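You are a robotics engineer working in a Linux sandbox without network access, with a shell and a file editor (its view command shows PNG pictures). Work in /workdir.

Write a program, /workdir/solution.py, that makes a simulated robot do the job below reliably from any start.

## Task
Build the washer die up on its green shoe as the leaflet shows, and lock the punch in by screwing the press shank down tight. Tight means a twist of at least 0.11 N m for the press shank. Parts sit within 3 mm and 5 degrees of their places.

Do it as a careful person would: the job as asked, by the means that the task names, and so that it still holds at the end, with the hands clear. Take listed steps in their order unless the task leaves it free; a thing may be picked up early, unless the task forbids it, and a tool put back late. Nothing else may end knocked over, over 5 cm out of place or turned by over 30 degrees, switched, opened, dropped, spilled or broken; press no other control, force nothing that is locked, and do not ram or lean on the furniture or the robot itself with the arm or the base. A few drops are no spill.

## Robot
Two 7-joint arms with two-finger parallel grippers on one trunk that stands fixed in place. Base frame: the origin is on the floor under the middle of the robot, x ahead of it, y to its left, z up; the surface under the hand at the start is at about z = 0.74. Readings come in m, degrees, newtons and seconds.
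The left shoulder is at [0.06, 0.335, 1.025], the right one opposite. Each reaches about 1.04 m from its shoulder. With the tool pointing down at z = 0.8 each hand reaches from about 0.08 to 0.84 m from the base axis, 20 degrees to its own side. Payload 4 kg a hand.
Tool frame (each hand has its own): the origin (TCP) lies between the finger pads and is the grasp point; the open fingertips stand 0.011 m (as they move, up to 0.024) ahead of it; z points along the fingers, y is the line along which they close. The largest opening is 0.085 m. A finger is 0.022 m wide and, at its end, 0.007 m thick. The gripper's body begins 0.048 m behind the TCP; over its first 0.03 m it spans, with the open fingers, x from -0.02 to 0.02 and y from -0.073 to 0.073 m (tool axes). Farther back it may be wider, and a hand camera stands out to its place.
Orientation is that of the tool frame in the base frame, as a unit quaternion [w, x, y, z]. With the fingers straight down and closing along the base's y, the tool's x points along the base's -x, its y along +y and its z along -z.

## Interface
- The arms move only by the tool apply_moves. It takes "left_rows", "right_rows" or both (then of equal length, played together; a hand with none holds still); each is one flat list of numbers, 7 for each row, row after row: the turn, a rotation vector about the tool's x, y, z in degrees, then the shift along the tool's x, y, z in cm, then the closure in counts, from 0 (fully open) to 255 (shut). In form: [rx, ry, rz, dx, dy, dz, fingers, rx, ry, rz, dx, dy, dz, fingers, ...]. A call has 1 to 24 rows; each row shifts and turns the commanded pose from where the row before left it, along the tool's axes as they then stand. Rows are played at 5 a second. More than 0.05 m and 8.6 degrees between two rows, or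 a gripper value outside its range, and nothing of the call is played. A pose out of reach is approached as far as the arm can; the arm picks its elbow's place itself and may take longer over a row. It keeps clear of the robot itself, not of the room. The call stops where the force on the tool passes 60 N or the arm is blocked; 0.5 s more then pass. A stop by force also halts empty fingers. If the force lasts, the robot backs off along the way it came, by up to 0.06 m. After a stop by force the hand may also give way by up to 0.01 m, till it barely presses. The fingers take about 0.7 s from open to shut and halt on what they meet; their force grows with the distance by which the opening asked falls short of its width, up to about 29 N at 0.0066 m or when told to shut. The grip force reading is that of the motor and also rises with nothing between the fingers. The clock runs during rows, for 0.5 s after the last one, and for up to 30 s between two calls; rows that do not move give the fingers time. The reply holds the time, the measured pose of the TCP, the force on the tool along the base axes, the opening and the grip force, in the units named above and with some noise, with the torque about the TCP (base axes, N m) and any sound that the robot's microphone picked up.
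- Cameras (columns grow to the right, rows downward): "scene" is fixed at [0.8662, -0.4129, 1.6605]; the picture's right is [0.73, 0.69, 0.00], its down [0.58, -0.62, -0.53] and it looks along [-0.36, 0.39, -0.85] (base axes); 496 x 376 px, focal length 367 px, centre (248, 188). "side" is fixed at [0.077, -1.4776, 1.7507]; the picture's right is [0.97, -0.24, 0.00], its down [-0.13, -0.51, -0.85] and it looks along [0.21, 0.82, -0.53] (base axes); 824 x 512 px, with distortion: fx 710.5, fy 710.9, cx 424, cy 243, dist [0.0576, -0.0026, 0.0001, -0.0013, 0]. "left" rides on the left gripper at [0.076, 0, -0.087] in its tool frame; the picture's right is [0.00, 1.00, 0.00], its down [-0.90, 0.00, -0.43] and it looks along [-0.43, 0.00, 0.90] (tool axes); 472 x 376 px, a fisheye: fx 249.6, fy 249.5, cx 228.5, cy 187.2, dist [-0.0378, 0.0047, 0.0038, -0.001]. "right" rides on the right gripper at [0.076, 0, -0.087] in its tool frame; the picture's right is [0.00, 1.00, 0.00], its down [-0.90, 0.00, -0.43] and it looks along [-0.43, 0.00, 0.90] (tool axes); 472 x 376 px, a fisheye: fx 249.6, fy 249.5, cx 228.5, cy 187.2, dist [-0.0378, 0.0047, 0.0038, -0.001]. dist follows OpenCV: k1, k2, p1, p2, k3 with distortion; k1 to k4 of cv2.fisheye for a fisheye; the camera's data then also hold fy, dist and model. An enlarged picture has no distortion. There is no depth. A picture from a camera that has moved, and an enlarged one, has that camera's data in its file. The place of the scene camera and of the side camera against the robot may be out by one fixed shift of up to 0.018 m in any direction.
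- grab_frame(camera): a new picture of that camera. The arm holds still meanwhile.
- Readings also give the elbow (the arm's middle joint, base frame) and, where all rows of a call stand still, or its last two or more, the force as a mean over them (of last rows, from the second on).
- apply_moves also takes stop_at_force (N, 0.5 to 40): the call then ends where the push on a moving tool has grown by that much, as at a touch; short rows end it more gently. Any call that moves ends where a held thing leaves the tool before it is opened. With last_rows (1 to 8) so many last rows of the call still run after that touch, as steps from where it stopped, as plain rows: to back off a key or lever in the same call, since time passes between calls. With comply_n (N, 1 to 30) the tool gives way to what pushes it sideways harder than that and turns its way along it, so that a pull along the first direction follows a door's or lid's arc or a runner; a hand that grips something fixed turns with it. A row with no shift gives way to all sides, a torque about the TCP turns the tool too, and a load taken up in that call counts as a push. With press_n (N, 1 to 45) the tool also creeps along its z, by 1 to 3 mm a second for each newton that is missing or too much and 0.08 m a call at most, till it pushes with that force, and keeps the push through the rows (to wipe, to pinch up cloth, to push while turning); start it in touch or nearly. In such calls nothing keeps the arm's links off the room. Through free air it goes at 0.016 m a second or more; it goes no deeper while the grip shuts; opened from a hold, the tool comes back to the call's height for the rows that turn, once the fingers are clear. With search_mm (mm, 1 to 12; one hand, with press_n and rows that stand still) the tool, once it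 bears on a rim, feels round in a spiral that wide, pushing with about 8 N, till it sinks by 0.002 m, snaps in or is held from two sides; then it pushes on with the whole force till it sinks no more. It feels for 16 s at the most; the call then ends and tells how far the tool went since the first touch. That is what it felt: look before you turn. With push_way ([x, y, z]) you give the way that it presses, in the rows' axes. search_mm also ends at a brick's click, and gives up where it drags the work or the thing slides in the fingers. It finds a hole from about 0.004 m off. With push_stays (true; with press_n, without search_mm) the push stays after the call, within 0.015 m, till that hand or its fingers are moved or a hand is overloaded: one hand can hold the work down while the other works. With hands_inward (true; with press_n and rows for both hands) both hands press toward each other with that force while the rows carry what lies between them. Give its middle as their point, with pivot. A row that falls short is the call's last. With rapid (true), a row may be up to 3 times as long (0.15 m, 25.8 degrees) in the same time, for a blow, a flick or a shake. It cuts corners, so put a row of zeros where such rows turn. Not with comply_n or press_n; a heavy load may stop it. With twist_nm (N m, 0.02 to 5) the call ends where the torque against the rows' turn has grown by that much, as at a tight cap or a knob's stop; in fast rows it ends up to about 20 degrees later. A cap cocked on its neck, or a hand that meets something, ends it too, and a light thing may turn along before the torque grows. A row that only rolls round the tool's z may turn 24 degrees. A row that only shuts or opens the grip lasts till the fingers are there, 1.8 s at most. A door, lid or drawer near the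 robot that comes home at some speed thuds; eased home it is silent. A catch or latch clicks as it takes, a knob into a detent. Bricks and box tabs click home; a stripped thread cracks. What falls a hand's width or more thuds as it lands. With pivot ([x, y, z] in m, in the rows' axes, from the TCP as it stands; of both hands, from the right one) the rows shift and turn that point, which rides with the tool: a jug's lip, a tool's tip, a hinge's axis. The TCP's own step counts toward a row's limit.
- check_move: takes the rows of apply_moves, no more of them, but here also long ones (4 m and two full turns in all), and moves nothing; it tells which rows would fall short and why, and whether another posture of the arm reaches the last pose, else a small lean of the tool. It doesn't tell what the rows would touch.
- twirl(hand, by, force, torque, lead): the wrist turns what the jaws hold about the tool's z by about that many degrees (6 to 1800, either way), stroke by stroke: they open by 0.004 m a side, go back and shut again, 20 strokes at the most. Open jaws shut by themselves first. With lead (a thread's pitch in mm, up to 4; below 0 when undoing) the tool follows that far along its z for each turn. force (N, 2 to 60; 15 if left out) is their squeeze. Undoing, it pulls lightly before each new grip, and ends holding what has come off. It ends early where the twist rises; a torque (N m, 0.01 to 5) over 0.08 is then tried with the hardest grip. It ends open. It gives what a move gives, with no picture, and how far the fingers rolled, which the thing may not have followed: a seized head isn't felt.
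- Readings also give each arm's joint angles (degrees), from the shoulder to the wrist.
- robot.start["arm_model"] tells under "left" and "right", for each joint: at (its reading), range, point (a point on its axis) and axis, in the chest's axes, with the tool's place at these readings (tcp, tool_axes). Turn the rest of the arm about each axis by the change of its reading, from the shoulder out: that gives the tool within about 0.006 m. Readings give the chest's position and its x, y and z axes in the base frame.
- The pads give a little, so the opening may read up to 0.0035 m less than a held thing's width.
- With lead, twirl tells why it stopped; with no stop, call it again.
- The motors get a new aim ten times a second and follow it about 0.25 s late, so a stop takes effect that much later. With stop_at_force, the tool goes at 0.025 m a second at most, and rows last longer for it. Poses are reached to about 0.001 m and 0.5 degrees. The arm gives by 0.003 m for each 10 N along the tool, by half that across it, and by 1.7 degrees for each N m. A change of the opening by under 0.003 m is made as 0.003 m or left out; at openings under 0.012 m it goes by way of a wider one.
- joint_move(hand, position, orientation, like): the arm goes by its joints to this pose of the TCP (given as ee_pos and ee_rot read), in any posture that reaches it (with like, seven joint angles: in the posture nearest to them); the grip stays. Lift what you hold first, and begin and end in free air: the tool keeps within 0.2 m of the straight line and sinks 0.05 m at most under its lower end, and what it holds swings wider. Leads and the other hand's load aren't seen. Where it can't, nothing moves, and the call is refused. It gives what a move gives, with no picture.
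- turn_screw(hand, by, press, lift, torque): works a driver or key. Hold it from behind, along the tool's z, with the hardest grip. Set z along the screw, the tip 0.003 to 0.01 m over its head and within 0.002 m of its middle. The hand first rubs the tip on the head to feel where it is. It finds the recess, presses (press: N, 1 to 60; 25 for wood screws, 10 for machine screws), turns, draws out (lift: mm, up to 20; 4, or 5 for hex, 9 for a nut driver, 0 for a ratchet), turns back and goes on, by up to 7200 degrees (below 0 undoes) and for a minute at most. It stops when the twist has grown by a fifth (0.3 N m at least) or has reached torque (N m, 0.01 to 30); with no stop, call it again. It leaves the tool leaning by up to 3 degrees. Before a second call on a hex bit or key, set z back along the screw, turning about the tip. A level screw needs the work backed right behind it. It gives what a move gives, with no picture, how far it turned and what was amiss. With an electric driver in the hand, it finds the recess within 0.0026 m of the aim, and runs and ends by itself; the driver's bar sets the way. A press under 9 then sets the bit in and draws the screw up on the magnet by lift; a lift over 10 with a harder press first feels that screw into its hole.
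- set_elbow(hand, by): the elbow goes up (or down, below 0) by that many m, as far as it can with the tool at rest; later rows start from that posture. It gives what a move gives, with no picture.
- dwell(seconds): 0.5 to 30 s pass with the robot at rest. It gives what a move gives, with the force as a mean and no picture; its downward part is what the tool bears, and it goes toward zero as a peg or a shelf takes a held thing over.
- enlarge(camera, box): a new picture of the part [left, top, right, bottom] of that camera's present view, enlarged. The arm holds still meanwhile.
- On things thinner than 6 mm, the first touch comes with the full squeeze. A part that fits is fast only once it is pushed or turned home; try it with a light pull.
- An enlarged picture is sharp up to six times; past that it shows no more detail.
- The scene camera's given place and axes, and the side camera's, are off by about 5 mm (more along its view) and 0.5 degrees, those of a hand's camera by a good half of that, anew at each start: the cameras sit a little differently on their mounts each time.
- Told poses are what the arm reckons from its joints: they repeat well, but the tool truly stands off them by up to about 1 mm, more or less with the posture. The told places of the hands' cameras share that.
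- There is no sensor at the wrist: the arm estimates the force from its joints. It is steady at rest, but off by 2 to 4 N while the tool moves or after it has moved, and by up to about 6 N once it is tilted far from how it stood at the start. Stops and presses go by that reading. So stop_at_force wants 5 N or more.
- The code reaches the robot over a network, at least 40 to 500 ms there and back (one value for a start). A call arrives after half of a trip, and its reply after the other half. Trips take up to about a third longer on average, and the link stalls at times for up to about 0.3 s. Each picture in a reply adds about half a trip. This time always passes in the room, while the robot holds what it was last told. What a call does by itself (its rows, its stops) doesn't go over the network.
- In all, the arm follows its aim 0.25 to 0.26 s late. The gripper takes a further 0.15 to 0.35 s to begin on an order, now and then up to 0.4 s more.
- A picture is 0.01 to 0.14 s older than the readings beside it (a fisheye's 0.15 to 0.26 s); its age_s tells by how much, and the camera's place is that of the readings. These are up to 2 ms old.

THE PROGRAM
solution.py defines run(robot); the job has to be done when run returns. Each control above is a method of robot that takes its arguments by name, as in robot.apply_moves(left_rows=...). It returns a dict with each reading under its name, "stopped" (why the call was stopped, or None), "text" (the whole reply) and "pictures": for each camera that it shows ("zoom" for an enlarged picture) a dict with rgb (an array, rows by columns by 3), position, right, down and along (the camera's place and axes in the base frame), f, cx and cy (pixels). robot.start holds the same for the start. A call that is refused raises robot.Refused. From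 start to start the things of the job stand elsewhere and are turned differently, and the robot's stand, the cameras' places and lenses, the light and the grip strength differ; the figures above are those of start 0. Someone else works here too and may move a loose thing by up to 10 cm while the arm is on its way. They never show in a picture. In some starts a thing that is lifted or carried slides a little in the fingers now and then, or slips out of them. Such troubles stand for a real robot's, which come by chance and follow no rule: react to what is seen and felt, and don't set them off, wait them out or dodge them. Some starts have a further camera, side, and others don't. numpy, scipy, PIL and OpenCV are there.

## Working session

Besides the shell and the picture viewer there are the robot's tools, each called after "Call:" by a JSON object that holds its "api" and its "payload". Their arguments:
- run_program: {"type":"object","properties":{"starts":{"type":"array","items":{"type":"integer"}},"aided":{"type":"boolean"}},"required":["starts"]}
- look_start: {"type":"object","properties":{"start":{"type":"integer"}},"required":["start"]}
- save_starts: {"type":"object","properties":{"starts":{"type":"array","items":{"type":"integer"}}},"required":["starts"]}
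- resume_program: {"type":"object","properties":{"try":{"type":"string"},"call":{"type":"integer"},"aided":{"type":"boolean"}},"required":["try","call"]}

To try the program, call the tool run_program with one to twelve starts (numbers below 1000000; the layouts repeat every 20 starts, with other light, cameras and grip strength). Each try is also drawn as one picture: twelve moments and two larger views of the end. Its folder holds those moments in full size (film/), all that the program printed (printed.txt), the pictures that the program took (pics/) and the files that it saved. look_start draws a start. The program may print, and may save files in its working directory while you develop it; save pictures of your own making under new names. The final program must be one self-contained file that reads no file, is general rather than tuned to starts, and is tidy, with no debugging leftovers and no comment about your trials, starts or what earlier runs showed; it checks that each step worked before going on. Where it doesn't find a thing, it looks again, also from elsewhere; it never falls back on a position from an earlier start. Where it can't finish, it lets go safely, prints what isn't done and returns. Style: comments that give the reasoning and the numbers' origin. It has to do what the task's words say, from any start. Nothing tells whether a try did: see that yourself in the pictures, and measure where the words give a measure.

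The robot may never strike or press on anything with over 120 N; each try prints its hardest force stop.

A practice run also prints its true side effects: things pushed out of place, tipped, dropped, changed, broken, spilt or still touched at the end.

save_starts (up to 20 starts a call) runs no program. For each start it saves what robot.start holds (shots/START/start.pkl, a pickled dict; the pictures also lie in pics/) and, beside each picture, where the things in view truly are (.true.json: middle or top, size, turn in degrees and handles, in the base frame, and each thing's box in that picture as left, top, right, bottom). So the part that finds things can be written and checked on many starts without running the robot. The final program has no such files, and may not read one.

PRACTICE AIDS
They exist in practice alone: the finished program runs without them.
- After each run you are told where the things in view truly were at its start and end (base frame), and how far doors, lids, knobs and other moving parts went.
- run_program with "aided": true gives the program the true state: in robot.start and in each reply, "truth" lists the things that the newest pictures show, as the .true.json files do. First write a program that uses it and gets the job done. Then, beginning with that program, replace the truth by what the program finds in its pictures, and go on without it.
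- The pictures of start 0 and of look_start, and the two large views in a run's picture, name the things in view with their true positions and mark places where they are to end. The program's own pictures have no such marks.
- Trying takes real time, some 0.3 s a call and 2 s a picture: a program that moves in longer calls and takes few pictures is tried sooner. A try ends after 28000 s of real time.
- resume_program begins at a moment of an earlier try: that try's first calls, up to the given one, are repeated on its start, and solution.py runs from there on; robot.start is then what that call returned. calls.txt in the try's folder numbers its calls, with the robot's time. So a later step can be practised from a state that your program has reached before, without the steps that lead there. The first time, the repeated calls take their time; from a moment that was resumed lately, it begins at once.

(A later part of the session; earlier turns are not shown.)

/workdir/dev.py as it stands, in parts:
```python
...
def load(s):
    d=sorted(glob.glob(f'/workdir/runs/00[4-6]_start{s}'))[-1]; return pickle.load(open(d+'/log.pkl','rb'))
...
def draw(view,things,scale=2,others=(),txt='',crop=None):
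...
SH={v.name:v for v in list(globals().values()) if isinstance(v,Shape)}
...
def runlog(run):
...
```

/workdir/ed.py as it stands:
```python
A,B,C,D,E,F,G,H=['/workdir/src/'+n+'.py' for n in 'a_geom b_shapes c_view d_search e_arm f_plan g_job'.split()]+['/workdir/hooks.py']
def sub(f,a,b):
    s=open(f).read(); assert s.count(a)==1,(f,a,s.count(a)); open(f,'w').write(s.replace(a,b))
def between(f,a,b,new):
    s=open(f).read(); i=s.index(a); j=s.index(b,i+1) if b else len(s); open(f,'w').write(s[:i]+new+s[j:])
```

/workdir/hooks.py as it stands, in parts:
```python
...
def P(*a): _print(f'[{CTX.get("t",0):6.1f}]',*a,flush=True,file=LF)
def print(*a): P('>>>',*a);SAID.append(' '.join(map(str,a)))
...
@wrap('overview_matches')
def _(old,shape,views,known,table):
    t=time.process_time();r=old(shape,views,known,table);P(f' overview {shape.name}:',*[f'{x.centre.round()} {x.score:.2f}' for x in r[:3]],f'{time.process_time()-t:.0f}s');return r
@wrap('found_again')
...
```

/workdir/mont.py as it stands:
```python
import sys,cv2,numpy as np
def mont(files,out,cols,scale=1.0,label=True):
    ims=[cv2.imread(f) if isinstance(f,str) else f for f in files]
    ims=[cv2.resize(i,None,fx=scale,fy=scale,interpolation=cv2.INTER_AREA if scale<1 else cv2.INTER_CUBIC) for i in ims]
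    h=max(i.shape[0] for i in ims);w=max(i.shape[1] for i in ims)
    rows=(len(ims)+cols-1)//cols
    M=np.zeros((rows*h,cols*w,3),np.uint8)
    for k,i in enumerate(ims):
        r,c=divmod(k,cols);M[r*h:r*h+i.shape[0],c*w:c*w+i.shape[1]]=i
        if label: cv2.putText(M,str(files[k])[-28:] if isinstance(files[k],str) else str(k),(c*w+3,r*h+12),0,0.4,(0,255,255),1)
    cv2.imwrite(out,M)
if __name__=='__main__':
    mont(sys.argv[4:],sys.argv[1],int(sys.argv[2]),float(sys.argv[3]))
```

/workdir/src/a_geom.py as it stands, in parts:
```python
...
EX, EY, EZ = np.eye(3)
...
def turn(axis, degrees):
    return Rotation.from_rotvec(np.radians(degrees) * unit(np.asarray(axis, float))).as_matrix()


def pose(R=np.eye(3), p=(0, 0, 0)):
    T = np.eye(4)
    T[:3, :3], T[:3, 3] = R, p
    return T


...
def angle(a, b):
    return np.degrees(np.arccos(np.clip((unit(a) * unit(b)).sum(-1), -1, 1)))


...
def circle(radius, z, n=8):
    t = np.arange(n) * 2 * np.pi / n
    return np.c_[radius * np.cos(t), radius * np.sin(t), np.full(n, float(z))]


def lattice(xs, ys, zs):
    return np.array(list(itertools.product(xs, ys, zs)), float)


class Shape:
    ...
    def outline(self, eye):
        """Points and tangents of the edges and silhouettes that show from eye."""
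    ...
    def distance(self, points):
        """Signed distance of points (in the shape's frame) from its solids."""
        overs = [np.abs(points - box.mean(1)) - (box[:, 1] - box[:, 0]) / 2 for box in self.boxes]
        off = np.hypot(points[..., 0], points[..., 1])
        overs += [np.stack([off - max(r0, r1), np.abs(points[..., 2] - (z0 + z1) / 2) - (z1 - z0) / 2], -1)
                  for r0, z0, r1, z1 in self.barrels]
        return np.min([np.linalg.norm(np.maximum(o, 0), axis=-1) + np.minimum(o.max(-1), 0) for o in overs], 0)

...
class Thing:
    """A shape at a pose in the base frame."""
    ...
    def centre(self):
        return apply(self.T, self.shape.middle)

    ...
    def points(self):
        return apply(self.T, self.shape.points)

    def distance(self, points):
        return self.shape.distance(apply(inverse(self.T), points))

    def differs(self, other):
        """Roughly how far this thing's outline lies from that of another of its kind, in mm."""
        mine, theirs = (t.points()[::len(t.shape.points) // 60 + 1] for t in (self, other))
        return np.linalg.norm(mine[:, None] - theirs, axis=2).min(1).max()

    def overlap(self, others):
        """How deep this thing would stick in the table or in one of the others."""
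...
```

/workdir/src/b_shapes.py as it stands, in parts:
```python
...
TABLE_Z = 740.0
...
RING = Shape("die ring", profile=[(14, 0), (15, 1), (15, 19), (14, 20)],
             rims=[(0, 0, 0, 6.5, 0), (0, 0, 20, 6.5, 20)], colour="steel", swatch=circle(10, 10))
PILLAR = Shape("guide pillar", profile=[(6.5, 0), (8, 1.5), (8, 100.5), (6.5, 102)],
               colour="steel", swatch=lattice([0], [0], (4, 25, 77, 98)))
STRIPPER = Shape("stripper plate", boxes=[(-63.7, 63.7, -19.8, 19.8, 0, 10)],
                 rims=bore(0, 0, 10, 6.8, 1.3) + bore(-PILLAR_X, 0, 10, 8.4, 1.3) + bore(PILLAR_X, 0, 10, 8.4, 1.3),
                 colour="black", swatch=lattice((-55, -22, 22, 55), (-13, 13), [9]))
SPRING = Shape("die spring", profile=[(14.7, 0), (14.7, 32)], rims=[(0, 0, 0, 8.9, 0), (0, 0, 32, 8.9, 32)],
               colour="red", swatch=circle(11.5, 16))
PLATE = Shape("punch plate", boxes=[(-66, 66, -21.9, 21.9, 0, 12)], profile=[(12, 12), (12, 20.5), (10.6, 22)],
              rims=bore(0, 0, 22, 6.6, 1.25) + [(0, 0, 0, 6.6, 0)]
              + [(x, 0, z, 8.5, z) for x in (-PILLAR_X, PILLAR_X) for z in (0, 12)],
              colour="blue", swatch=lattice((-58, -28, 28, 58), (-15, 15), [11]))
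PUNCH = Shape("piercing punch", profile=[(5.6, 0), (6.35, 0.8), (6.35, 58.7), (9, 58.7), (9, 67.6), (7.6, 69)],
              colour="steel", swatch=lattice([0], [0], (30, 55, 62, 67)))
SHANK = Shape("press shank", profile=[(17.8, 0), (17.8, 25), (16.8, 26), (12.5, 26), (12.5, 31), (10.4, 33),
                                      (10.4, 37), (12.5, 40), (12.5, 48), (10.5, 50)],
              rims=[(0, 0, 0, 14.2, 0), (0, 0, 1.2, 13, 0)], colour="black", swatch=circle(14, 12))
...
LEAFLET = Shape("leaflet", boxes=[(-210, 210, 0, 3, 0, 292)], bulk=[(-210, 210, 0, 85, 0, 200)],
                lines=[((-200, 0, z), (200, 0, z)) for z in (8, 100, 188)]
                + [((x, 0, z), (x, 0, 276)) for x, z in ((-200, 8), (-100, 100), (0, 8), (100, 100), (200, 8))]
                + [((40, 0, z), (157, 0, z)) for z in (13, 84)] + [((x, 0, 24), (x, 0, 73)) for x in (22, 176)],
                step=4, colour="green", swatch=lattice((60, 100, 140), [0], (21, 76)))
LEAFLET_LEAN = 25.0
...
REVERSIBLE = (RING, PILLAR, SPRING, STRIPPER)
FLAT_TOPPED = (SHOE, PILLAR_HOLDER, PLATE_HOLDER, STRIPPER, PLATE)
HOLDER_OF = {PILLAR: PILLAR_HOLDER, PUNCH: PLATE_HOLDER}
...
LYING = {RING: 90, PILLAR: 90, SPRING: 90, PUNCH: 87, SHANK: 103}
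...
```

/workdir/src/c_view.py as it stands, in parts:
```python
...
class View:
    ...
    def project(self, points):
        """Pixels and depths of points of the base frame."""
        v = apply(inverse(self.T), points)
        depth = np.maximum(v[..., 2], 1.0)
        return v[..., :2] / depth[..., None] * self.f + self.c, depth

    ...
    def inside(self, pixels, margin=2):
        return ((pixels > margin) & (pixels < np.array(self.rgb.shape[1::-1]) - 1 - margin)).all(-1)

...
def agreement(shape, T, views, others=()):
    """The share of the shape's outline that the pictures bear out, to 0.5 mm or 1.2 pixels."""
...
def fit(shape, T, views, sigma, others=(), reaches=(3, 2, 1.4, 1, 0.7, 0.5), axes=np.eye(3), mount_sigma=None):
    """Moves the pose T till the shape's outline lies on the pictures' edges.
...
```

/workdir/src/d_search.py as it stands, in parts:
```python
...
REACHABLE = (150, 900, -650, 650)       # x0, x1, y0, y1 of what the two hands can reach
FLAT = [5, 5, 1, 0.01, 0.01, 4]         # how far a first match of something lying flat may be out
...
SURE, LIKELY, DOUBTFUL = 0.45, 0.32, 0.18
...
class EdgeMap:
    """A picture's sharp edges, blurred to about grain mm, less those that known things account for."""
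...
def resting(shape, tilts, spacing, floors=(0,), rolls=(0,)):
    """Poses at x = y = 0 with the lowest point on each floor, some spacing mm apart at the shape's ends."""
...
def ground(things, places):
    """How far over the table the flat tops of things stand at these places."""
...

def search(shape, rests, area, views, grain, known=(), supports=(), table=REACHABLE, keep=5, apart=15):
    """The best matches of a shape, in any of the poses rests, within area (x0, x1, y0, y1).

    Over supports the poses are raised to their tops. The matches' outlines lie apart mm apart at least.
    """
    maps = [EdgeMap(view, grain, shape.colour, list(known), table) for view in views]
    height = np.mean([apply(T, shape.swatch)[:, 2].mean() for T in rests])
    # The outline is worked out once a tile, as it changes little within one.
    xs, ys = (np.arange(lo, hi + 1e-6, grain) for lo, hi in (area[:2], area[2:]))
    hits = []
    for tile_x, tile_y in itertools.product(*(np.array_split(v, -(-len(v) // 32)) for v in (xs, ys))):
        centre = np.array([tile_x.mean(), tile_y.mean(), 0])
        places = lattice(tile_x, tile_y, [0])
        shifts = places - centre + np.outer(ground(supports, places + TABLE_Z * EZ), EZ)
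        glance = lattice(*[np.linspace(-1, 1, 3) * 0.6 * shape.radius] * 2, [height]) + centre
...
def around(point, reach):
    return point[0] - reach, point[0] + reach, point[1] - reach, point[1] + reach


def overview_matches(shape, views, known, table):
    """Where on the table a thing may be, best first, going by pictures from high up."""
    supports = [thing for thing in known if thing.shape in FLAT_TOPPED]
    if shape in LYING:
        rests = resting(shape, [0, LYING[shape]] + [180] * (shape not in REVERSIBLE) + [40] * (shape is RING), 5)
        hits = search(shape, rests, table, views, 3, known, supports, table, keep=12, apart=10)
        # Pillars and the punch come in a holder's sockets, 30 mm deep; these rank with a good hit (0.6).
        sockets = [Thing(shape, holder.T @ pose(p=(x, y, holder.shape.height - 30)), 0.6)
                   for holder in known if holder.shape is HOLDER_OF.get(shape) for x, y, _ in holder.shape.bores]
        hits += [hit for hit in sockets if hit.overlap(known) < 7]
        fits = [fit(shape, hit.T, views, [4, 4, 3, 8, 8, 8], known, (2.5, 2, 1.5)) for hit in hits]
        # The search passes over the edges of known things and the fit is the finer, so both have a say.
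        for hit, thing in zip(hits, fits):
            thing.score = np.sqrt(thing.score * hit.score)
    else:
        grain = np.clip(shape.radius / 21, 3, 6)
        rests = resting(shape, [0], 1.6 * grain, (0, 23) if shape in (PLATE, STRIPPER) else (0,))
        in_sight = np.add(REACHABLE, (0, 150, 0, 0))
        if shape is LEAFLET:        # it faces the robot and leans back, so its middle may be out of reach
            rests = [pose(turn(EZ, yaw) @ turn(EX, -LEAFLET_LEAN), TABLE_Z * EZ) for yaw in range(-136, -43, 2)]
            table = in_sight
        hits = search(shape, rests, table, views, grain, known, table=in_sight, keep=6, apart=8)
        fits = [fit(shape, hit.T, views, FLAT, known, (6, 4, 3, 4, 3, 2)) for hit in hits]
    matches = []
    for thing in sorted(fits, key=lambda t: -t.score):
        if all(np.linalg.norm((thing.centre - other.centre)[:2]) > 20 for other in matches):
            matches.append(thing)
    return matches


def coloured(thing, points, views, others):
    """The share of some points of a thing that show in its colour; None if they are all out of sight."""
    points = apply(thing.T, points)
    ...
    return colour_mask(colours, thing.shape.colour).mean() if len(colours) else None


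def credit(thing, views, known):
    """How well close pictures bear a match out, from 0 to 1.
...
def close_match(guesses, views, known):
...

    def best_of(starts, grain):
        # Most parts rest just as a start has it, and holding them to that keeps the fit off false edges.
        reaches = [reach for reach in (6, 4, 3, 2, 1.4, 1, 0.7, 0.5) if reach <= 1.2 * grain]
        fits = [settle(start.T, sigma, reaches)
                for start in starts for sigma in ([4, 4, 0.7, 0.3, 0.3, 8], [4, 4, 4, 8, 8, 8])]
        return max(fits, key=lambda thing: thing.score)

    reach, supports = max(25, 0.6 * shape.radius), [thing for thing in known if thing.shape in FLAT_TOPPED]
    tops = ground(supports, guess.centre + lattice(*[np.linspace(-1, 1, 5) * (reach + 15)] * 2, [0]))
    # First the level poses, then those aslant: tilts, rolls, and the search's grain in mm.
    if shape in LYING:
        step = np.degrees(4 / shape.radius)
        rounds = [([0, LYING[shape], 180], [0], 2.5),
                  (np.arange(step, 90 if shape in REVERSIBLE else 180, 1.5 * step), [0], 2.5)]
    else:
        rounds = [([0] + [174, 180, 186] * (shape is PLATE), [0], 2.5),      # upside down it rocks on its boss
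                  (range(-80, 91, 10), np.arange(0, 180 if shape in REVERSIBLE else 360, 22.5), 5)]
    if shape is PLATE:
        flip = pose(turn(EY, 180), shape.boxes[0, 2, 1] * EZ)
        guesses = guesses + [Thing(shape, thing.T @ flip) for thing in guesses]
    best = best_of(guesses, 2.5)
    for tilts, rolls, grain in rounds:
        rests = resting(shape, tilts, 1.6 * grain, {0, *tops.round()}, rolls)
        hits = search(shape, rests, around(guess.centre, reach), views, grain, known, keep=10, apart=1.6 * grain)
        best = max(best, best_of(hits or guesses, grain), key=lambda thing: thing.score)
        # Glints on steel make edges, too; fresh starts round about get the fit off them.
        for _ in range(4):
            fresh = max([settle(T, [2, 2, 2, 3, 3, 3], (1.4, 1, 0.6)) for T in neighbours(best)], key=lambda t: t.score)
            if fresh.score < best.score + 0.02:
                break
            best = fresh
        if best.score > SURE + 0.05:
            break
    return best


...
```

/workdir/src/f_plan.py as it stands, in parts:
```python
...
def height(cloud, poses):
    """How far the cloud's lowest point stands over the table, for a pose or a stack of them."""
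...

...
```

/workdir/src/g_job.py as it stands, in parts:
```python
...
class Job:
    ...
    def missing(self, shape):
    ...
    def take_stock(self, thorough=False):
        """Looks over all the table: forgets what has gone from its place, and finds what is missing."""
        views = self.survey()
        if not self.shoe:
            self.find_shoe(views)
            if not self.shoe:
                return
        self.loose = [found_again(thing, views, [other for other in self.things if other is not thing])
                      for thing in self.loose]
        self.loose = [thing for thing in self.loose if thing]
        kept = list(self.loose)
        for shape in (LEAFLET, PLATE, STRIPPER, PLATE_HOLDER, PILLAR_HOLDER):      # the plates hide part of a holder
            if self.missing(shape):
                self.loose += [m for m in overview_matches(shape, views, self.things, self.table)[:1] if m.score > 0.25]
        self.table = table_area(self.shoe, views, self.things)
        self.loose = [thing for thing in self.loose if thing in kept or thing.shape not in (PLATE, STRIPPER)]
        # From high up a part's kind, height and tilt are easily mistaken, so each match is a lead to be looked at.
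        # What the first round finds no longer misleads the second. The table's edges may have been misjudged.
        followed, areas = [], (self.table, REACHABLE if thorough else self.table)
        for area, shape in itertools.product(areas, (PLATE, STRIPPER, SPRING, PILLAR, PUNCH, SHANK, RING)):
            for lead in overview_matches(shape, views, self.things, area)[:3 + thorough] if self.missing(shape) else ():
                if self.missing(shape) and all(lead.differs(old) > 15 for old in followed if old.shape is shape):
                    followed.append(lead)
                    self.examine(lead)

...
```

```bash
cd /workdir && cat > t24.py <<'E'
from dev import *
ims=[]
L=runlog('030_start64');C=[l for l in L if l['tag']=='close']
k=[i for i,l in enumerate(C) if l['guesses'][0].shape is PLATE]
print([(i,round(C[i]['t'])) for i in k])
for v in C[k[1]]['views'][:2]: ims.append(draw(v,C[k[1]]['r'],1))
L=runlog('030_start49');C=[l for l in L if l['tag']=='close']
k=[i for i,l in enumerate(C) if l['guesses'][0].shape is PILLAR and np.linalg.norm(l['guesses'][0].centre[:2]-[465,89])<60]
print([(i,round(C[i]['t'])) for i in k])
for v in C[k[0]]['views'][:2]: ims.append(draw(v,C[k[0]]['r'],1))
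cv2.imwrite('v/m.png',np.vstack([np.hstack([cv2.resize(i,(560,560)) for i in ims[j:j+2]]) for j in (0,2)]))
E
python3 t24.py
```

```text
[(0, 163), (32, 1413), (33, 1441), (34, 1477)]
[(11, 467), (12, 483)]
```

View /workdir/v/m.png

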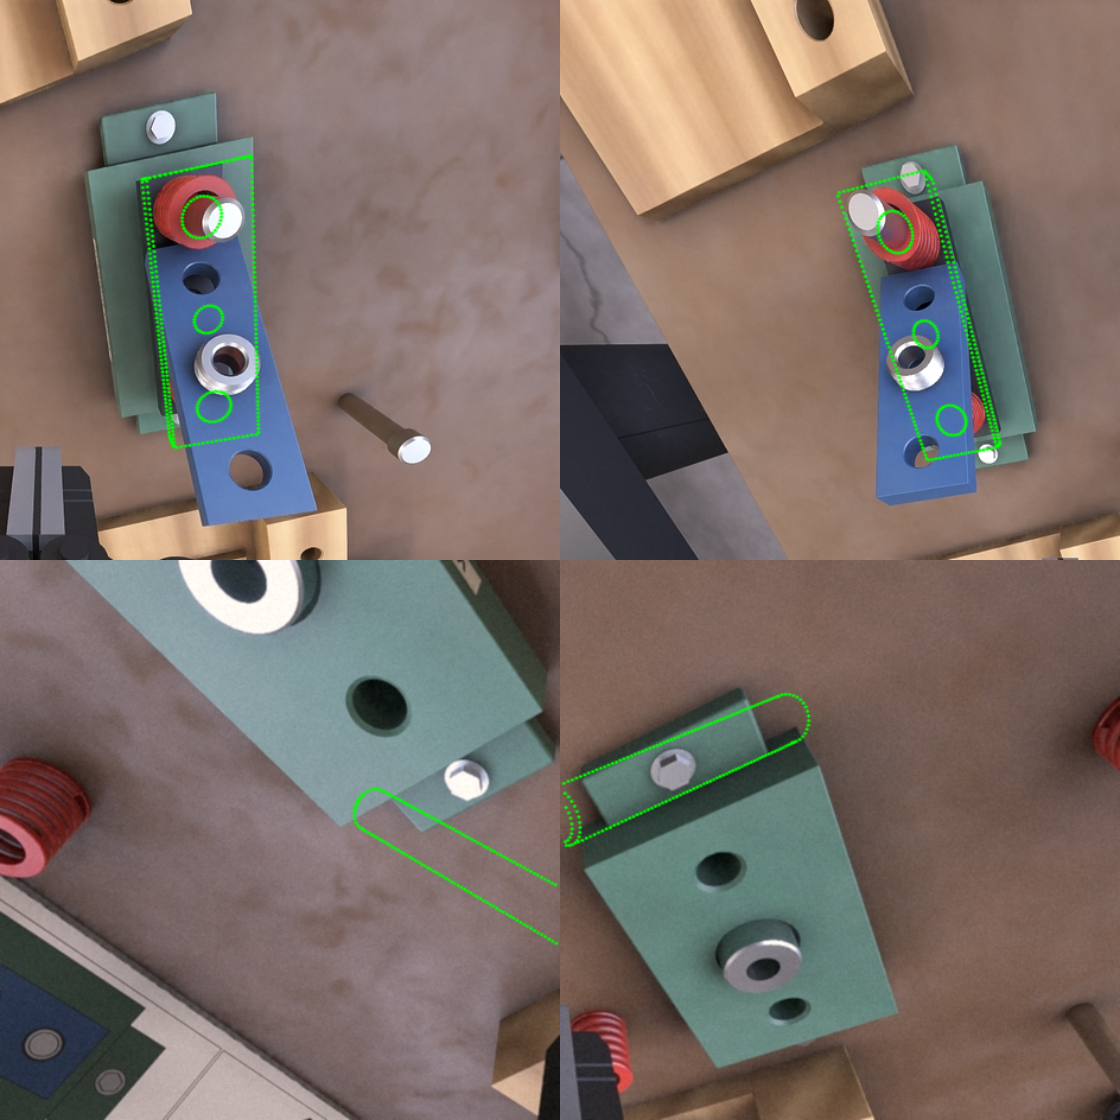

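```bash
cd /workdir && cat > t31.py <<'E'
from dev import *
L=runlog('030_start64');C=[l for l in L if l['tag']=='close'];l=C[32]
V,K=l['views'],l['known'];print([k.shape.name for k in K])
tr=[t for t in l['truth'] if t['name']=='punch plate'][0];print(tr)
best=None
for tilt in (42,-42):
  for yaw in (90,):
    R=turn(EZ,yaw)@turn(EY,tilt);T=pose(R,np.array(tr['centre'])*1000-R@PLATE.middle)
    f=fit(PLATE,T,V,[4,4,4,8,8,8],K);print(tilt,f.centre,f.score,credit(f,V,K),f.overlap(K),f.points()[:,2].min())
    if not best or f.score>best.score: best=f
supports=[t for t in K if t.shape in FLAT_TOPPED]
g=l['guesses'][0];reach=max(25,.6*PLATE.radius)
tops=ground(supports,g.centre+lattice(*[np.linspace(-1,1,5)*(reach+15)]*2,[0]));print({0,*tops.round()})
rests=resting(PLATE,range(-80,91,10),8,{0,*tops.round()},np.arange(0,360,22.5));print(len(rests))
for KK in (K,[k for k in K if k.shape in FLAT_TOPPED],[]):
  t=time.process_time();hits=search(PLATE,rests,around(g.centre,reach),V,5,KK,keep=10,apart=8)
  print([(round(h.score,2),round(h.differs(best))) for h in hits],time.process_time()-t)
m=[EdgeMap(v,5,'blue',K,REACHABLE) for v in V]
cv2.imwrite('v/m.png',np.vstack([np.hstack([cv2.resize(x,(380,380),interpolation=cv2.INTER_NEAREST) for x in (draw(v,[best],1,K),np.dstack([np.clip(np.linalg.norm(e.field[...,:2],axis=2)*255,0,255)]*3).astype(np.uint8),np.dstack([e.gate[...,0]*255,e.field[...,2]*90,e.field[...,2]*90]).astype(np.uint8))]) for v,e in zip(V,m)]))
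E
OMP_NUM_THREADS=1 python3 t31.py
```

```text
['shoe', 'die ring', 'guide pillar', 'guide pillar', 'stripper plate', 'die spring', 'die spring', 'leaflet', 'plate holder', 'pillar holder', 'piercing punch', 'press shank']
{'name': 'punch plate', 'centre': [0.525, -0.017, 0.839], 'size': [0.132, 0.044, 0.022], 'yaw': -91.0, 'tilt': 42, 'foot_top_z': [0.787, 0.892]}
42 [525.39 -17.24 839.82] 0.6473241732593812 0.6289531018847531 0.6797995092625708 787.3129383442787
-42 [524.86 -16.54 838.62] 0.14078891122714587 0.027997511082195076 5.686988754799579 784.2006167023333
{0, np.float64(26.0), np.float64(47.0)}
23328
[(np.float64(0.19), 73), (np.float64(0.18), 92), (np.float64(0.17), 83), (np.float64(0.16), 75), (np.float64(0.15), 73), (np.float64(0.13), 83), (np.float64(0.13), 99), (np.float64(0.12), 85), (np.float64(0.12), 45), (np.float64(0.12), 93)] 5.09645615
[(np.float64(0.29), 16), (np.float64(0.26), 97), (np.float64(0.25), 83), (np.float64(0.21), 26), (np.float64(0.21), 38), (np.float64(0.2), 12), (np.float64(0.2), 12), (np.float64(0.19), 73), (np.float64(0.19), 75), (np.float64(0.19), 102)] 5.547330296
[(np.float64(0.54), 6), (np.float64(0.52), 14), (np.float64(0.51), 12), (np.float64(0.48), 16), (np.float64(0.47), 25), (np.float64(0.45), 15), (np.float64(0.45), 17), (np.float64(0.43), 18), (np.float64(0.43), 23), (np.float64(0.42), 24)] 20.824199278000002
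```

View /workdir/v/m.png

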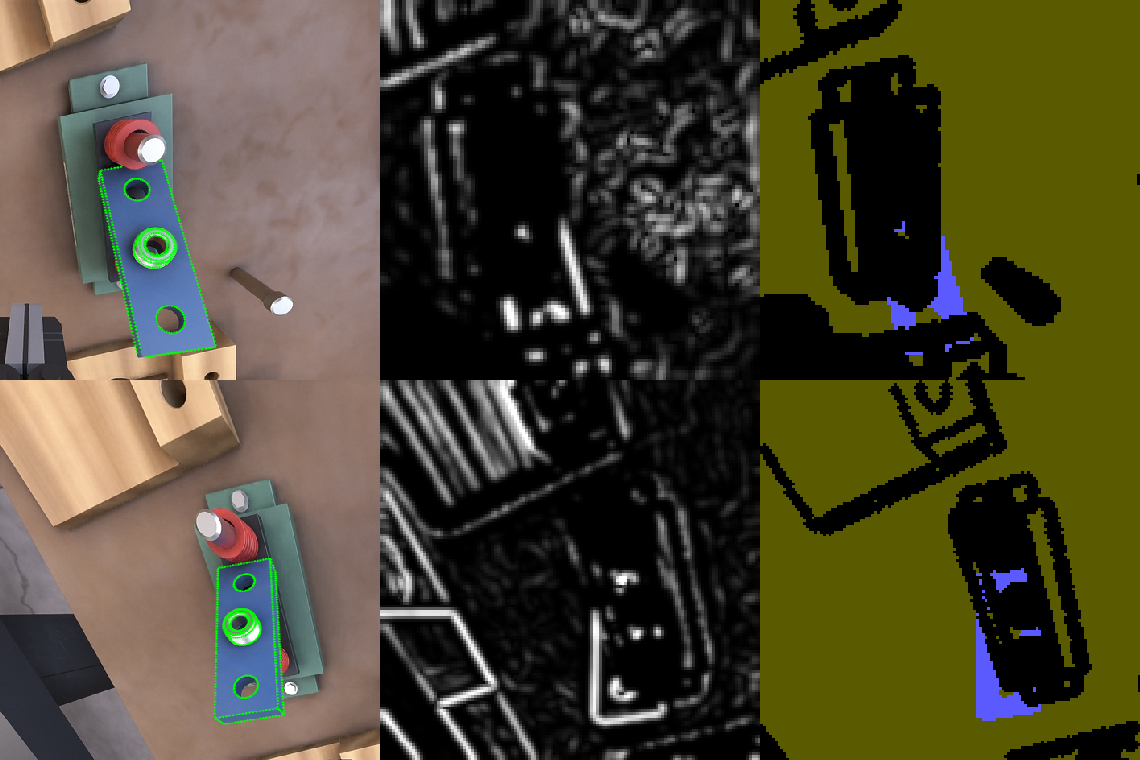

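```bash
cd /workdir && python3 - <<'E'
from ed import *
sub(D,'''def search(shape, rests, area, views, grain, known=(), supports=(), table=REACHABLE, keep=5, apart=15):
    """The best matches of a shape, in any of the poses rests, within area (x0, x1, y0, y1).

    Over supports the poses are raised to their tops. The matches' outlines lie apart mm apart at least.
    """
    maps = [EdgeMap(view, grain, shape.colour, list(known), table) for view in views]
''','''def search(shape, rests, area, views, grain, known=(), supports=(), table=REACHABLE, keep=5, apart=15, on_top=False):
    """The best matches of a shape, in any of the poses rests, within area (x0, x1, y0, y1).

    Over supports the poses are raised to their tops. The matches' outlines lie apart mm apart at least.
    With on_top it may lie over the known things, so the edges where these stand count as well.
    """
    maps = [EdgeMap(view, grain, shape.colour, [] if on_top else list(known), table) for view in views]
''')
E
cat > t32.py <<'E'
from dev import *
L=runlog('030_start49');S=[l for l in L if l['tag']=='survey'][2:]
true=np.array([465,89,767.])
table=(269,900,-546,650)
ims=[]
for l in S[:3]:
    V,K=l['views'],l['known'];sup=[t for t in K if t.shape in FLAT_TOPPED]
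    for name,tilts,sp,top in (('flat',[0,90],sup,False),('tilt',[45,60,75],(),False),('flat top',[0,90],sup,True),('tilt top',[45,60,75],(),True)):
        t=time.process_time()
        hits=search(PILLAR,resting(PILLAR,tilts,5),table,V,3,K,sp,table,keep=12,apart=10,on_top=top)
        fits=[fit(PILLAR,h.T,V,[4,4,3,8,8,8],K,(2.5,2,1.5)) for h in hits]
        print(name,[f'{h.score:.2f}/{f.score:.2f}'+'*'*int(np.linalg.norm(h.centre-true)<30) for h,f in zip(hits,fits)],round(time.process_time()-t),flush=True)
    for v in V[:2]:
        u=v.project(true)[0].astype(int)
        if v.inside(u): ims.append(cv2.resize(cv2.getRectSubPix(v.rgb[...,::-1].copy(),(200,200),tuple(map(float,u))),(400,400)))
cv2.imwrite('v/m.png',np.hstack(ims[:3]))
E
OMP_NUM_THREADS=1 python3 t32.py
```

```text
flat ['0.25/0.16', '0.24/0.14', '0.23/0.15', '0.23/0.20*', '0.21/0.16', '0.20/0.24', '0.20/0.20', '0.20/0.19', '0.20/0.11', '0.20/0.14', '0.19/0.18', '0.19/0.15'] 4
tilt ['0.44/0.26*', '0.40/0.38*', '0.40/0.37*', '0.35/0.26*', '0.32/0.23*', '0.30/0.21*', '0.30/0.22', '0.30/0.18*', '0.29/0.21*', '0.28/0.24*', '0.28/0.18*', '0.27/0.16'] 15
flat top ['0.34/0.01', '0.34/0.13', '0.33/0.18', '0.31/0.27', '0.30/0.44', '0.30/0.69', '0.30/0.33', '0.29/0.16', '0.29/0.06', '0.28/0.01', '0.28/0.03', '0.28/0.16'] 8
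tilt top ['0.49/0.00', '0.44/0.33', '0.43/0.00', '0.43/0.00', '0.42/0.32', '0.42/0.31', '0.42/0.00', '0.42/0.30*', '0.42/0.38*', '0.41/0.38*', '0.41/0.32', '0.40/0.31'] 33
flat ['0.28/0.21*', '0.27/0.28', '0.27/0.24', '0.26/0.05', '0.24/0.23', '0.24/0.10', '0.22/0.20', '0.22/0.39', '0.22/0.18', '0.22/0.17', '0.22/0.18', '0.21/0.19'] 5
tilt ['0.44/0.30*', '0.40/0.35*', '0.36/0.31*', '0.32/0.25*', '0.32/0.30*', '0.32/0.24*', '0.31/0.22*', '0.31/0.25*', '0.30/0.16*', '0.29/0.34', '0.28/0.20*', '0.28/0.31'] 16
flat top ['0.35/0.13', '0.35/0.30', '0.34/0.22', '0.34/0.15', '0.33/0.48', '0.33/0.31', '0.33/0.15', '0.32/0.23', '0.30/0.21', '0.30/0.42', '0.30/0.27', '0.29/0.60'] 9
tilt top ['0.42/0.30*', '0.42/0.30', '0.41/0.32', '0.40/0.32*', '0.40/0.31', '0.38/0.19', '0.37/0.30', '0.37/0.27*', '0.36/0.27*', '0.36/0.19', '0.36/0.30', '0.36/0.30'] 35
flat ['0.25/0.24', '0.24/0.30', '0.22/0.20', '0.22/0.19', '0.22/0.22', '0.20/0.16', '0.20/0.21', '0.20/0.19', '0.20/0.15', '0.20/0.20', '0.19/0.22', '0.19/0.12'] 5
tilt ['0.36/0.34*', '0.32/0.27*', '0.32/0.24*', '0.30/0.37*', '0.29/0.30*', '0.28/0.25*', '0.27/0.29*', '0.27/0.20*', '0.26/0.31', '0.25/0.20*', '0.25/0.21*', '0.24/0.30*'] 20
flat top ['0.34/0.00', '0.31/0.17', '0.31/0.22', '0.30/0.35', '0.30/0.49', '0.30/0.34', '0.30/0.34', '0.29/0.28', '0.29/0.23', '0.29/0.41', '0.29/0.33', '0.29/0.46'] 9
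tilt top ['0.42/0.40', '0.40/0.00', '0.38/0.40', '0.38/0.00', '0.37/0.34*', '0.36/0.00', '0.36/0.00', '0.36/0.00', '0.36/0.00', '0.35/0.00', '0.35/0.39', '0.35/0.45'] 40
```

View /workdir/v/m.png

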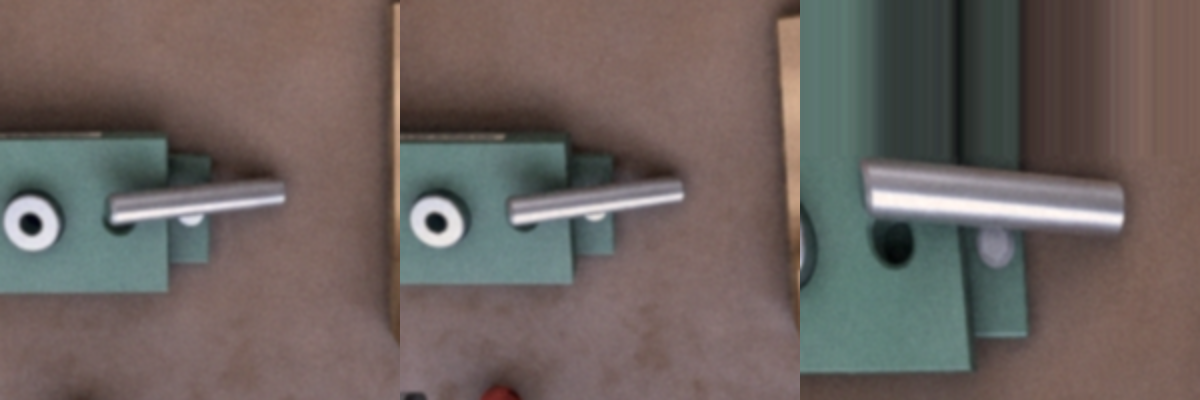

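```bash
cd /workdir && python3 - <<'E'
from ed import *
between(D,'def overview_matches','    matches = []\n','''def overview_matches(shape, views, known, table, leaning=False):
    """Where on the table a thing may be, best first, going by pictures from high up.

    It is taken to rest level, or else to be leaning on something.
    """
    supports = [thing for thing in known if thing.shape in FLAT_TOPPED and not leaning]
    if shape in LYING:
        tilts = [45, 60, 75] if leaning else [0] + [40] * (shape is RING)
        tilts += [180 - tilt for tilt in tilts if shape not in REVERSIBLE] + [LYING[shape]] * (not leaning)
        hits = search(shape, resting(shape, tilts, 5), table, views, 3, known, supports, table, keep=12, apart=10)
        # Pillars and the punch come in a holder's sockets, 30 mm deep; these rank with a good hit (0.6).
        sockets = [Thing(shape, holder.T @ pose(p=(x, y, holder.shape.height - 30)), 0.6)
                   for holder in supports if holder.shape is HOLDER_OF.get(shape) for x, y, _ in holder.shape.bores]
        hits += [hit for hit in sockets if hit.overlap(known) < 7]
        fits = [fit(shape, hit.T, views, [4, 4, 3, 8, 8, 8], known, (2.5, 2, 1.5)) for hit in hits]
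        # The search passes over the edges of known things and the fit is the finer, so both have a say.
        for hit, thing in zip(hits, fits):
            thing.score = np.sqrt(thing.score * hit.score)
    elif leaning:
        rests = resting(shape, (-50, -30, -10, 10, 30, 50), 8, (0, 25, 50, 75, 100)) + resting(shape, [0], 8, rolls=[90])
        hits = search(shape, rests, table, views, 5, known, table=table, keep=12, apart=8, on_top=True)
        fits = [fit(shape, hit.T, views, [5, 5, 8, 10, 10, 5], known, (6, 4, 3, 2)) for hit in hits]
        fits = [thing for thing in fits if thing.overlap(known) < 7]
    else:
        grain = np.clip(shape.radius / 21, 3, 6)
        rests = resting(shape, [0], 1.6 * grain, (0, 23) if shape in (PLATE, STRIPPER) else (0,))
        in_sight = np.add(REACHABLE, (0, 150, 0, 0))
        if shape is LEAFLET:        # it faces the robot and leans back, so its middle may be out of reach
            rests = [pose(turn(EZ, yaw) @ turn(EX, -LEAFLET_LEAN), TABLE_Z * EZ) for yaw in range(-136, -43, 2)]
            table = in_sight
        hits = search(shape, rests, table, views, grain, known, table=in_sight, keep=6, apart=8)
        fits = [fit(shape, hit.T, views, FLAT, known, (6, 4, 3, 4, 3, 2)) for hit in hits]
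''')
between(D,'    reach, supports = max(25','        best = max(best, best_of(hits','''    reach, supports = max(25, 0.6 * shape.radius), [thing for thing in known if thing.shape in FLAT_TOPPED]
    tops = {0, *ground(supports, guess.centre + lattice(*[np.linspace(-1, 1, 5) * (reach + 15)] * 2, [0])).round()}
    # The level poses come first, then those aslant: tilts, rolls, the search's grain in mm, and floors.
    if shape in LYING:
        step = np.degrees(4 / shape.radius)
        aslant = np.arange(step, 90 if shape in REVERSIBLE else 180, 1.5 * step)
        rounds = [([0, LYING[shape], 180], [0], 2.5, tops), (aslant, [0], 2.5, tops)]
        hanging = ([0, *aslant], [0], 3)
    else:
        rounds = [([0] + [174, 180, 186] * (shape is PLATE), [0], 2.5, tops),      # upside down it rocks on its boss
                  (range(-80, 91, 10), np.arange(0, 180 if shape in REVERSIBLE else 360, 22.5), 5, tops)]
        hanging = (range(-60, 61, 10), [0, -25, 25] + [180] * (shape is PLATE), 5)
    # Last, the part may lie over the things near by, or hang on a pillar at any height.
    near = [thing.points()[:, 2].max() - TABLE_Z for thing in known
            if thing.shape is not LEAFLET and thing.distance(guess.centre * [1, 1, 0] + thing.centre * EZ) < 2 * reach]
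    rounds += [(*hanging, np.arange(max(near), -10, -10).clip(0))] if near else []
    if shape is PLATE:
        flip = pose(turn(EY, 180), shape.boxes[0, 2, 1] * EZ)
        guesses = guesses + [Thing(shape, thing.T @ flip) for thing in guesses]
    best = best_of(guesses, 2.5)
    for tilts, rolls, grain, floors in rounds:
        hits = search(shape, resting(shape, tilts, 1.6 * grain, floors, rolls), around(guess.centre, reach), views,
                      grain, known, keep=10, apart=1.6 * grain, on_top=floors is not tops)
''')
between(G,'        followed, areas = []','                if self.missing(shape) and all','''        followed, rounds = [], ((self.table, False), (self.table, True), (REACHABLE if thorough else self.table, False))
        for (area, leaning), shape in itertools.product(rounds, (PLATE, STRIPPER, SPRING, PILLAR, PUNCH, SHANK, RING)):
            leads = overview_matches(shape, views, self.things, area, leaning) if self.missing(shape) else []
            for lead in leads[:3 + thorough]:
''')
sub(H,'''def _(old,shape,views,known,table):
    t=time.process_time();r=old(shape,views,known,table);P(f' overview {shape.name}:',''','''def _(old,shape,views,known,table,*a):
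    t=time.process_time();r=old(shape,views,known,table,*a);P(f' overview {shape.name}:',*a,''')
E
cat > t33.py <<'E'
from dev import *
import os
cases=[]
for d in sorted(glob.glob('runs/0[23][0-9]_*')):
    if not os.path.exists(d+'/log.pkl') or int(d[5:8])<21: continue
    raw=pickle.load(open(d+'/log.pkl','rb'))
    for i,l in enumerate(raw):
        if l['tag']!='close' or not l.get('truth'): continue
        n,T,_=l['guesses'][0];g=Thing(SH[n],T);r=Thing(SH[n],l['r'][0][1],l['r'][0][2])
        K=[Thing(SH[a],b) for a,b,_ in l['known']]
        tr=[t for t in l['truth'] if t['name']==n and not any(k.shape is g.shape and np.linalg.norm(k.centre-np.array(t['centre'])*1000)<8 for k in K)]
        t=min(tr,key=lambda t:np.linalg.norm(np.array(t['centre'])*1000-g.centre)) if tr else None
        c=np.array(t['centre'])*1000 if t else np.full(3,1e4)
        dg=np.linalg.norm((c-g.centre)[:2]);dr=np.linalg.norm(c-r.centre)
        kind='miss' if dg<55 and (dr>5 or r.score<LIKELY) else 'empty' if dg>90 else 'ok' if dr<=5 else 'far'
        cases.append((kind,d[5:],i,n,c,t and t['tilt'],r.score,dg,len(l['views'])))
pickle.dump(cases,open('v/closecases.pkl','wb'))
print(collections.Counter(c[0] for c in cases))
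for c in cases:
    if c[0]=='miss': print(c[1:4],c[4].round(),c[5],round(c[6],2),round(c[7]),c[8])
E
python3 t33.py
```

```text
Counter({'ok': 946, 'empty': 148, 'miss': 56, 'far': 28})
('021_start16', 32, 'piercing punch') [632. -42. 748.] 87 0.16 51 2
('023_start40', 15, 'die ring') [383.  95. 750.] 0 0.19 44 2
('023_start41', 11, 'die ring') [578.  85. 776.] 0 0.21 35 2
('023_start41', 12, 'die ring') [578.  85. 776.] 0 0.2 34 4
('023_start41', 13, 'die ring') [578.  85. 776.] 0 0.27 36 4
('023_start42', 20, 'guide pillar') [641.  24. 748.] 90 0.25 2 4
('023_start42', 21, 'guide pillar') [641.  24. 748.] 90 0.3 3 4
('023_start42', 28, 'guide pillar') [641.  24. 748.] 90 0.3 1 4
('023_start42', 29, 'guide pillar') [641.  24. 748.] 90 0.31 0 4
('023_start42', 30, 'guide pillar') [641.  24. 748.] 90 0.33 30 2
('023_start42', 41, 'stripper plate') [ 444. -242.  755.] 12 0.24 48 2
('023_start42', 62, 'punch plate') [ 580. -212.  790.] 39 0.1 51 2
('023_start43', 24, 'guide pillar') [448.  74. 754.] 82 0.34 40 2
('023_start43', 25, 'guide pillar') [448.  74. 754.] 82 0.19 41 4
('023_start43', 26, 'guide pillar') [448.  74. 754.] 82 0.19 11 4
('023_start43', 54, 'punch plate') [425. -51. 820.] 180 0.42 1 2
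('023_start43', 55, 'punch plate') [425. -51. 820.] 180 0.4 1 4
('023_start44', 11, 'die ring') [448.  30. 750.] 0 0.24 39 2
('023_start44', 66, 'press shank') [ 567. -418.  758.] 103 0.12 42 2
('023_start45', 17, 'guide pillar') [452.  81. 801.] 0 0.49 45 2
('023_start45', 22, 'stripper plate') [ 320. -156.  757.] 11 0.12 35 2
('023_start45', 36, 'punch plate') [ 386. -162.  766.] 11 0.17 46 2
('026_start47', 32, 'die spring') [513. 324. 755.] 90 0.23 41 2
('026_start50', 28, 'guide pillar') [520. 127. 748.] 90 0.22 53 2
('026_start50', 31, 'guide pillar') [520. 127. 748.] 90 0.32 4 2
('026_start50', 32, 'guide pillar') [520. 127. 748.] 90 0.25 3 4
('026_start50', 39, 'guide pillar') [545. -48. 748.] 90 0.26 42 2
('026_start50', 49, 'stripper plate') [ 464. -123.  745.] 0 0.26 32 4
('026_start51', 18, 'guide pillar') [498. 109. 748.] 90 0.34 46 2
('026_start51', 19, 'guide pillar') [498. 109. 748.] 90 0.3 9 4
('026_start51', 20, 'guide pillar') [498. 109. 748.] 90 0.28 10 4
('026_start51', 22, 'guide pillar') [498. 109. 748.] 90 0.44 4 2
('026_start51', 23, 'guide pillar') [498. 109. 748.] 90 0.22 6 4
('026_start51', 24, 'guide pillar') [498. 109. 748.] 90 0.33 6 4
('026_start51', 26, 'guide pillar') [498. 109. 748.] 90 0.45 3 2
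('026_start51', 29, 'guide pillar') [518.  76. 748.] 90 0.39 33 2
('026_start51', 68, 'piercing punch') [527. -54. 748.] 87 0.26 38 2
('029_start57', 3, 'punch plate') [ 518. -146.  774.] 0 0.42 1 2
('029_start57', 36, 'piercing punch') [ 597. -261.  748.] 87 0.21 50 2
('029_start57', 40, 'piercing punch') [ 597. -261.  748.] 87 0.31 3 2
('030_start64', 60, 'punch plate') [525. -17. 839.] 42 0.23 18 2
('030_start64', 61, 'punch plate') [525. -17. 839.] 42 0.22 16 4
('030_start64', 62, 'punch plate') [525. -17. 839.] 42 0.2 16 4
('030_start65', 22, 'guide pillar') [528.  11. 748.] 90 0.3 5 2
('030_start65', 23, 'guide pillar') [528.  11. 748.] 90 0.32 4 4
('030_start65', 24, 'guide pillar') [528.  11. 748.] 90 0.32 4 4
('030_start65', 31, 'guide pillar') [528.  11. 748.] 90 0.31 4 2
('030_start65', 32, 'guide pillar') [528.  11. 748.] 90 0.29 3 4
('030_start65', 33, 'guide pillar') [528.  11. 748.] 90 0.27 3 4
('030_start65', 38, 'guide pillar') [528.  11. 748.] 90 0.28 5 2
('030_start65', 39, 'guide pillar') [528.  11. 748.] 90 0.31 5 4
('030_start65', 40, 'guide pillar') [528.  11. 748.] 90 0.32 4 4
('030_start65', 85, 'piercing punch') [ 640. -252.  748.] 87 0.29 1 2
('030_start66', 64, 'die spring') [664.  32. 755.] 90 0.0 51 2
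('030_start66', 97, 'press shank') [ 676. -323.  758.] 90 0.24 48 2
('030_start68', 23, 'guide pillar') [656.  92. 748.] 90 0.3 8 4
```

```bash
cd /workdir && cat > t24.py <<'E'
from dev import *
ims=[]
for run,i in (('023_start42',29),('026_start50',32),('026_start51',23),('030_start65',24)):
    l=runlog(run)[i];r=l['r'][0]
    print(run,r.centre,angle(r.axis,EZ),[round(agreement(PILLAR,r.T,[v],l['known']),2) for v in l['views']],r.score,r.overlap(l['known']),coloured(r,PILLAR.swatch,l['views'],l['known']))
    for v in l['views']:
        im=v.rgb[...,::-1].copy();p,t=v.outline(PILLAR,r.T,l['known']);u=v.project(p)[0]
        for x in u[::4]: cv2.circle(im,tuple(int(a) for a in np.round(x*16)),10,(0,255,0),-1,cv2.LINE_AA,4)
        c=v.project(r.centre)[0];h=int(68*v.f/v.project(r.centre)[1])
        ims.append(cv2.resize(cv2.getRectSubPix(im,(2*h,2*h),tuple(map(float,c))),(340,340),interpolation=cv2.INTER_CUBIC))
cv2.imwrite('v/m.png',np.vstack([np.hstack(ims[j:j+4]) for j in range(0,16,4)]))
E
python3 t24.py
```

```text
023_start42 [640.69  23.97 748.65] 89.83702712447408 [np.float64(0.32), np.float64(0.18), np.float64(0.35), np.float64(0.42)] 0.30513610424776816 0.27114692412094143 1.0
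026_start50 [520.31 130.09 752.18] 87.97305681029977 [np.float64(0.33), np.float64(0.31), np.float64(0.23), np.float64(0.17)] 0.2500739367659397 -2.3804285940593672 1.0
026_start51 [491.92 108.84 747.4 ] 90.65379277217237 [np.float64(0.52), np.float64(0.1), np.float64(0.23), np.float64(0.2)] 0.223907462868722 2.6918359830183167 0.875
030_start65 [529.69  15.26 752.52] 89.7801108745641 [np.float64(0.41), np.float64(0.35), np.float64(0.32), np.float64(0.22)] 0.31834815531740973 -4.320122321220538 1.0
```

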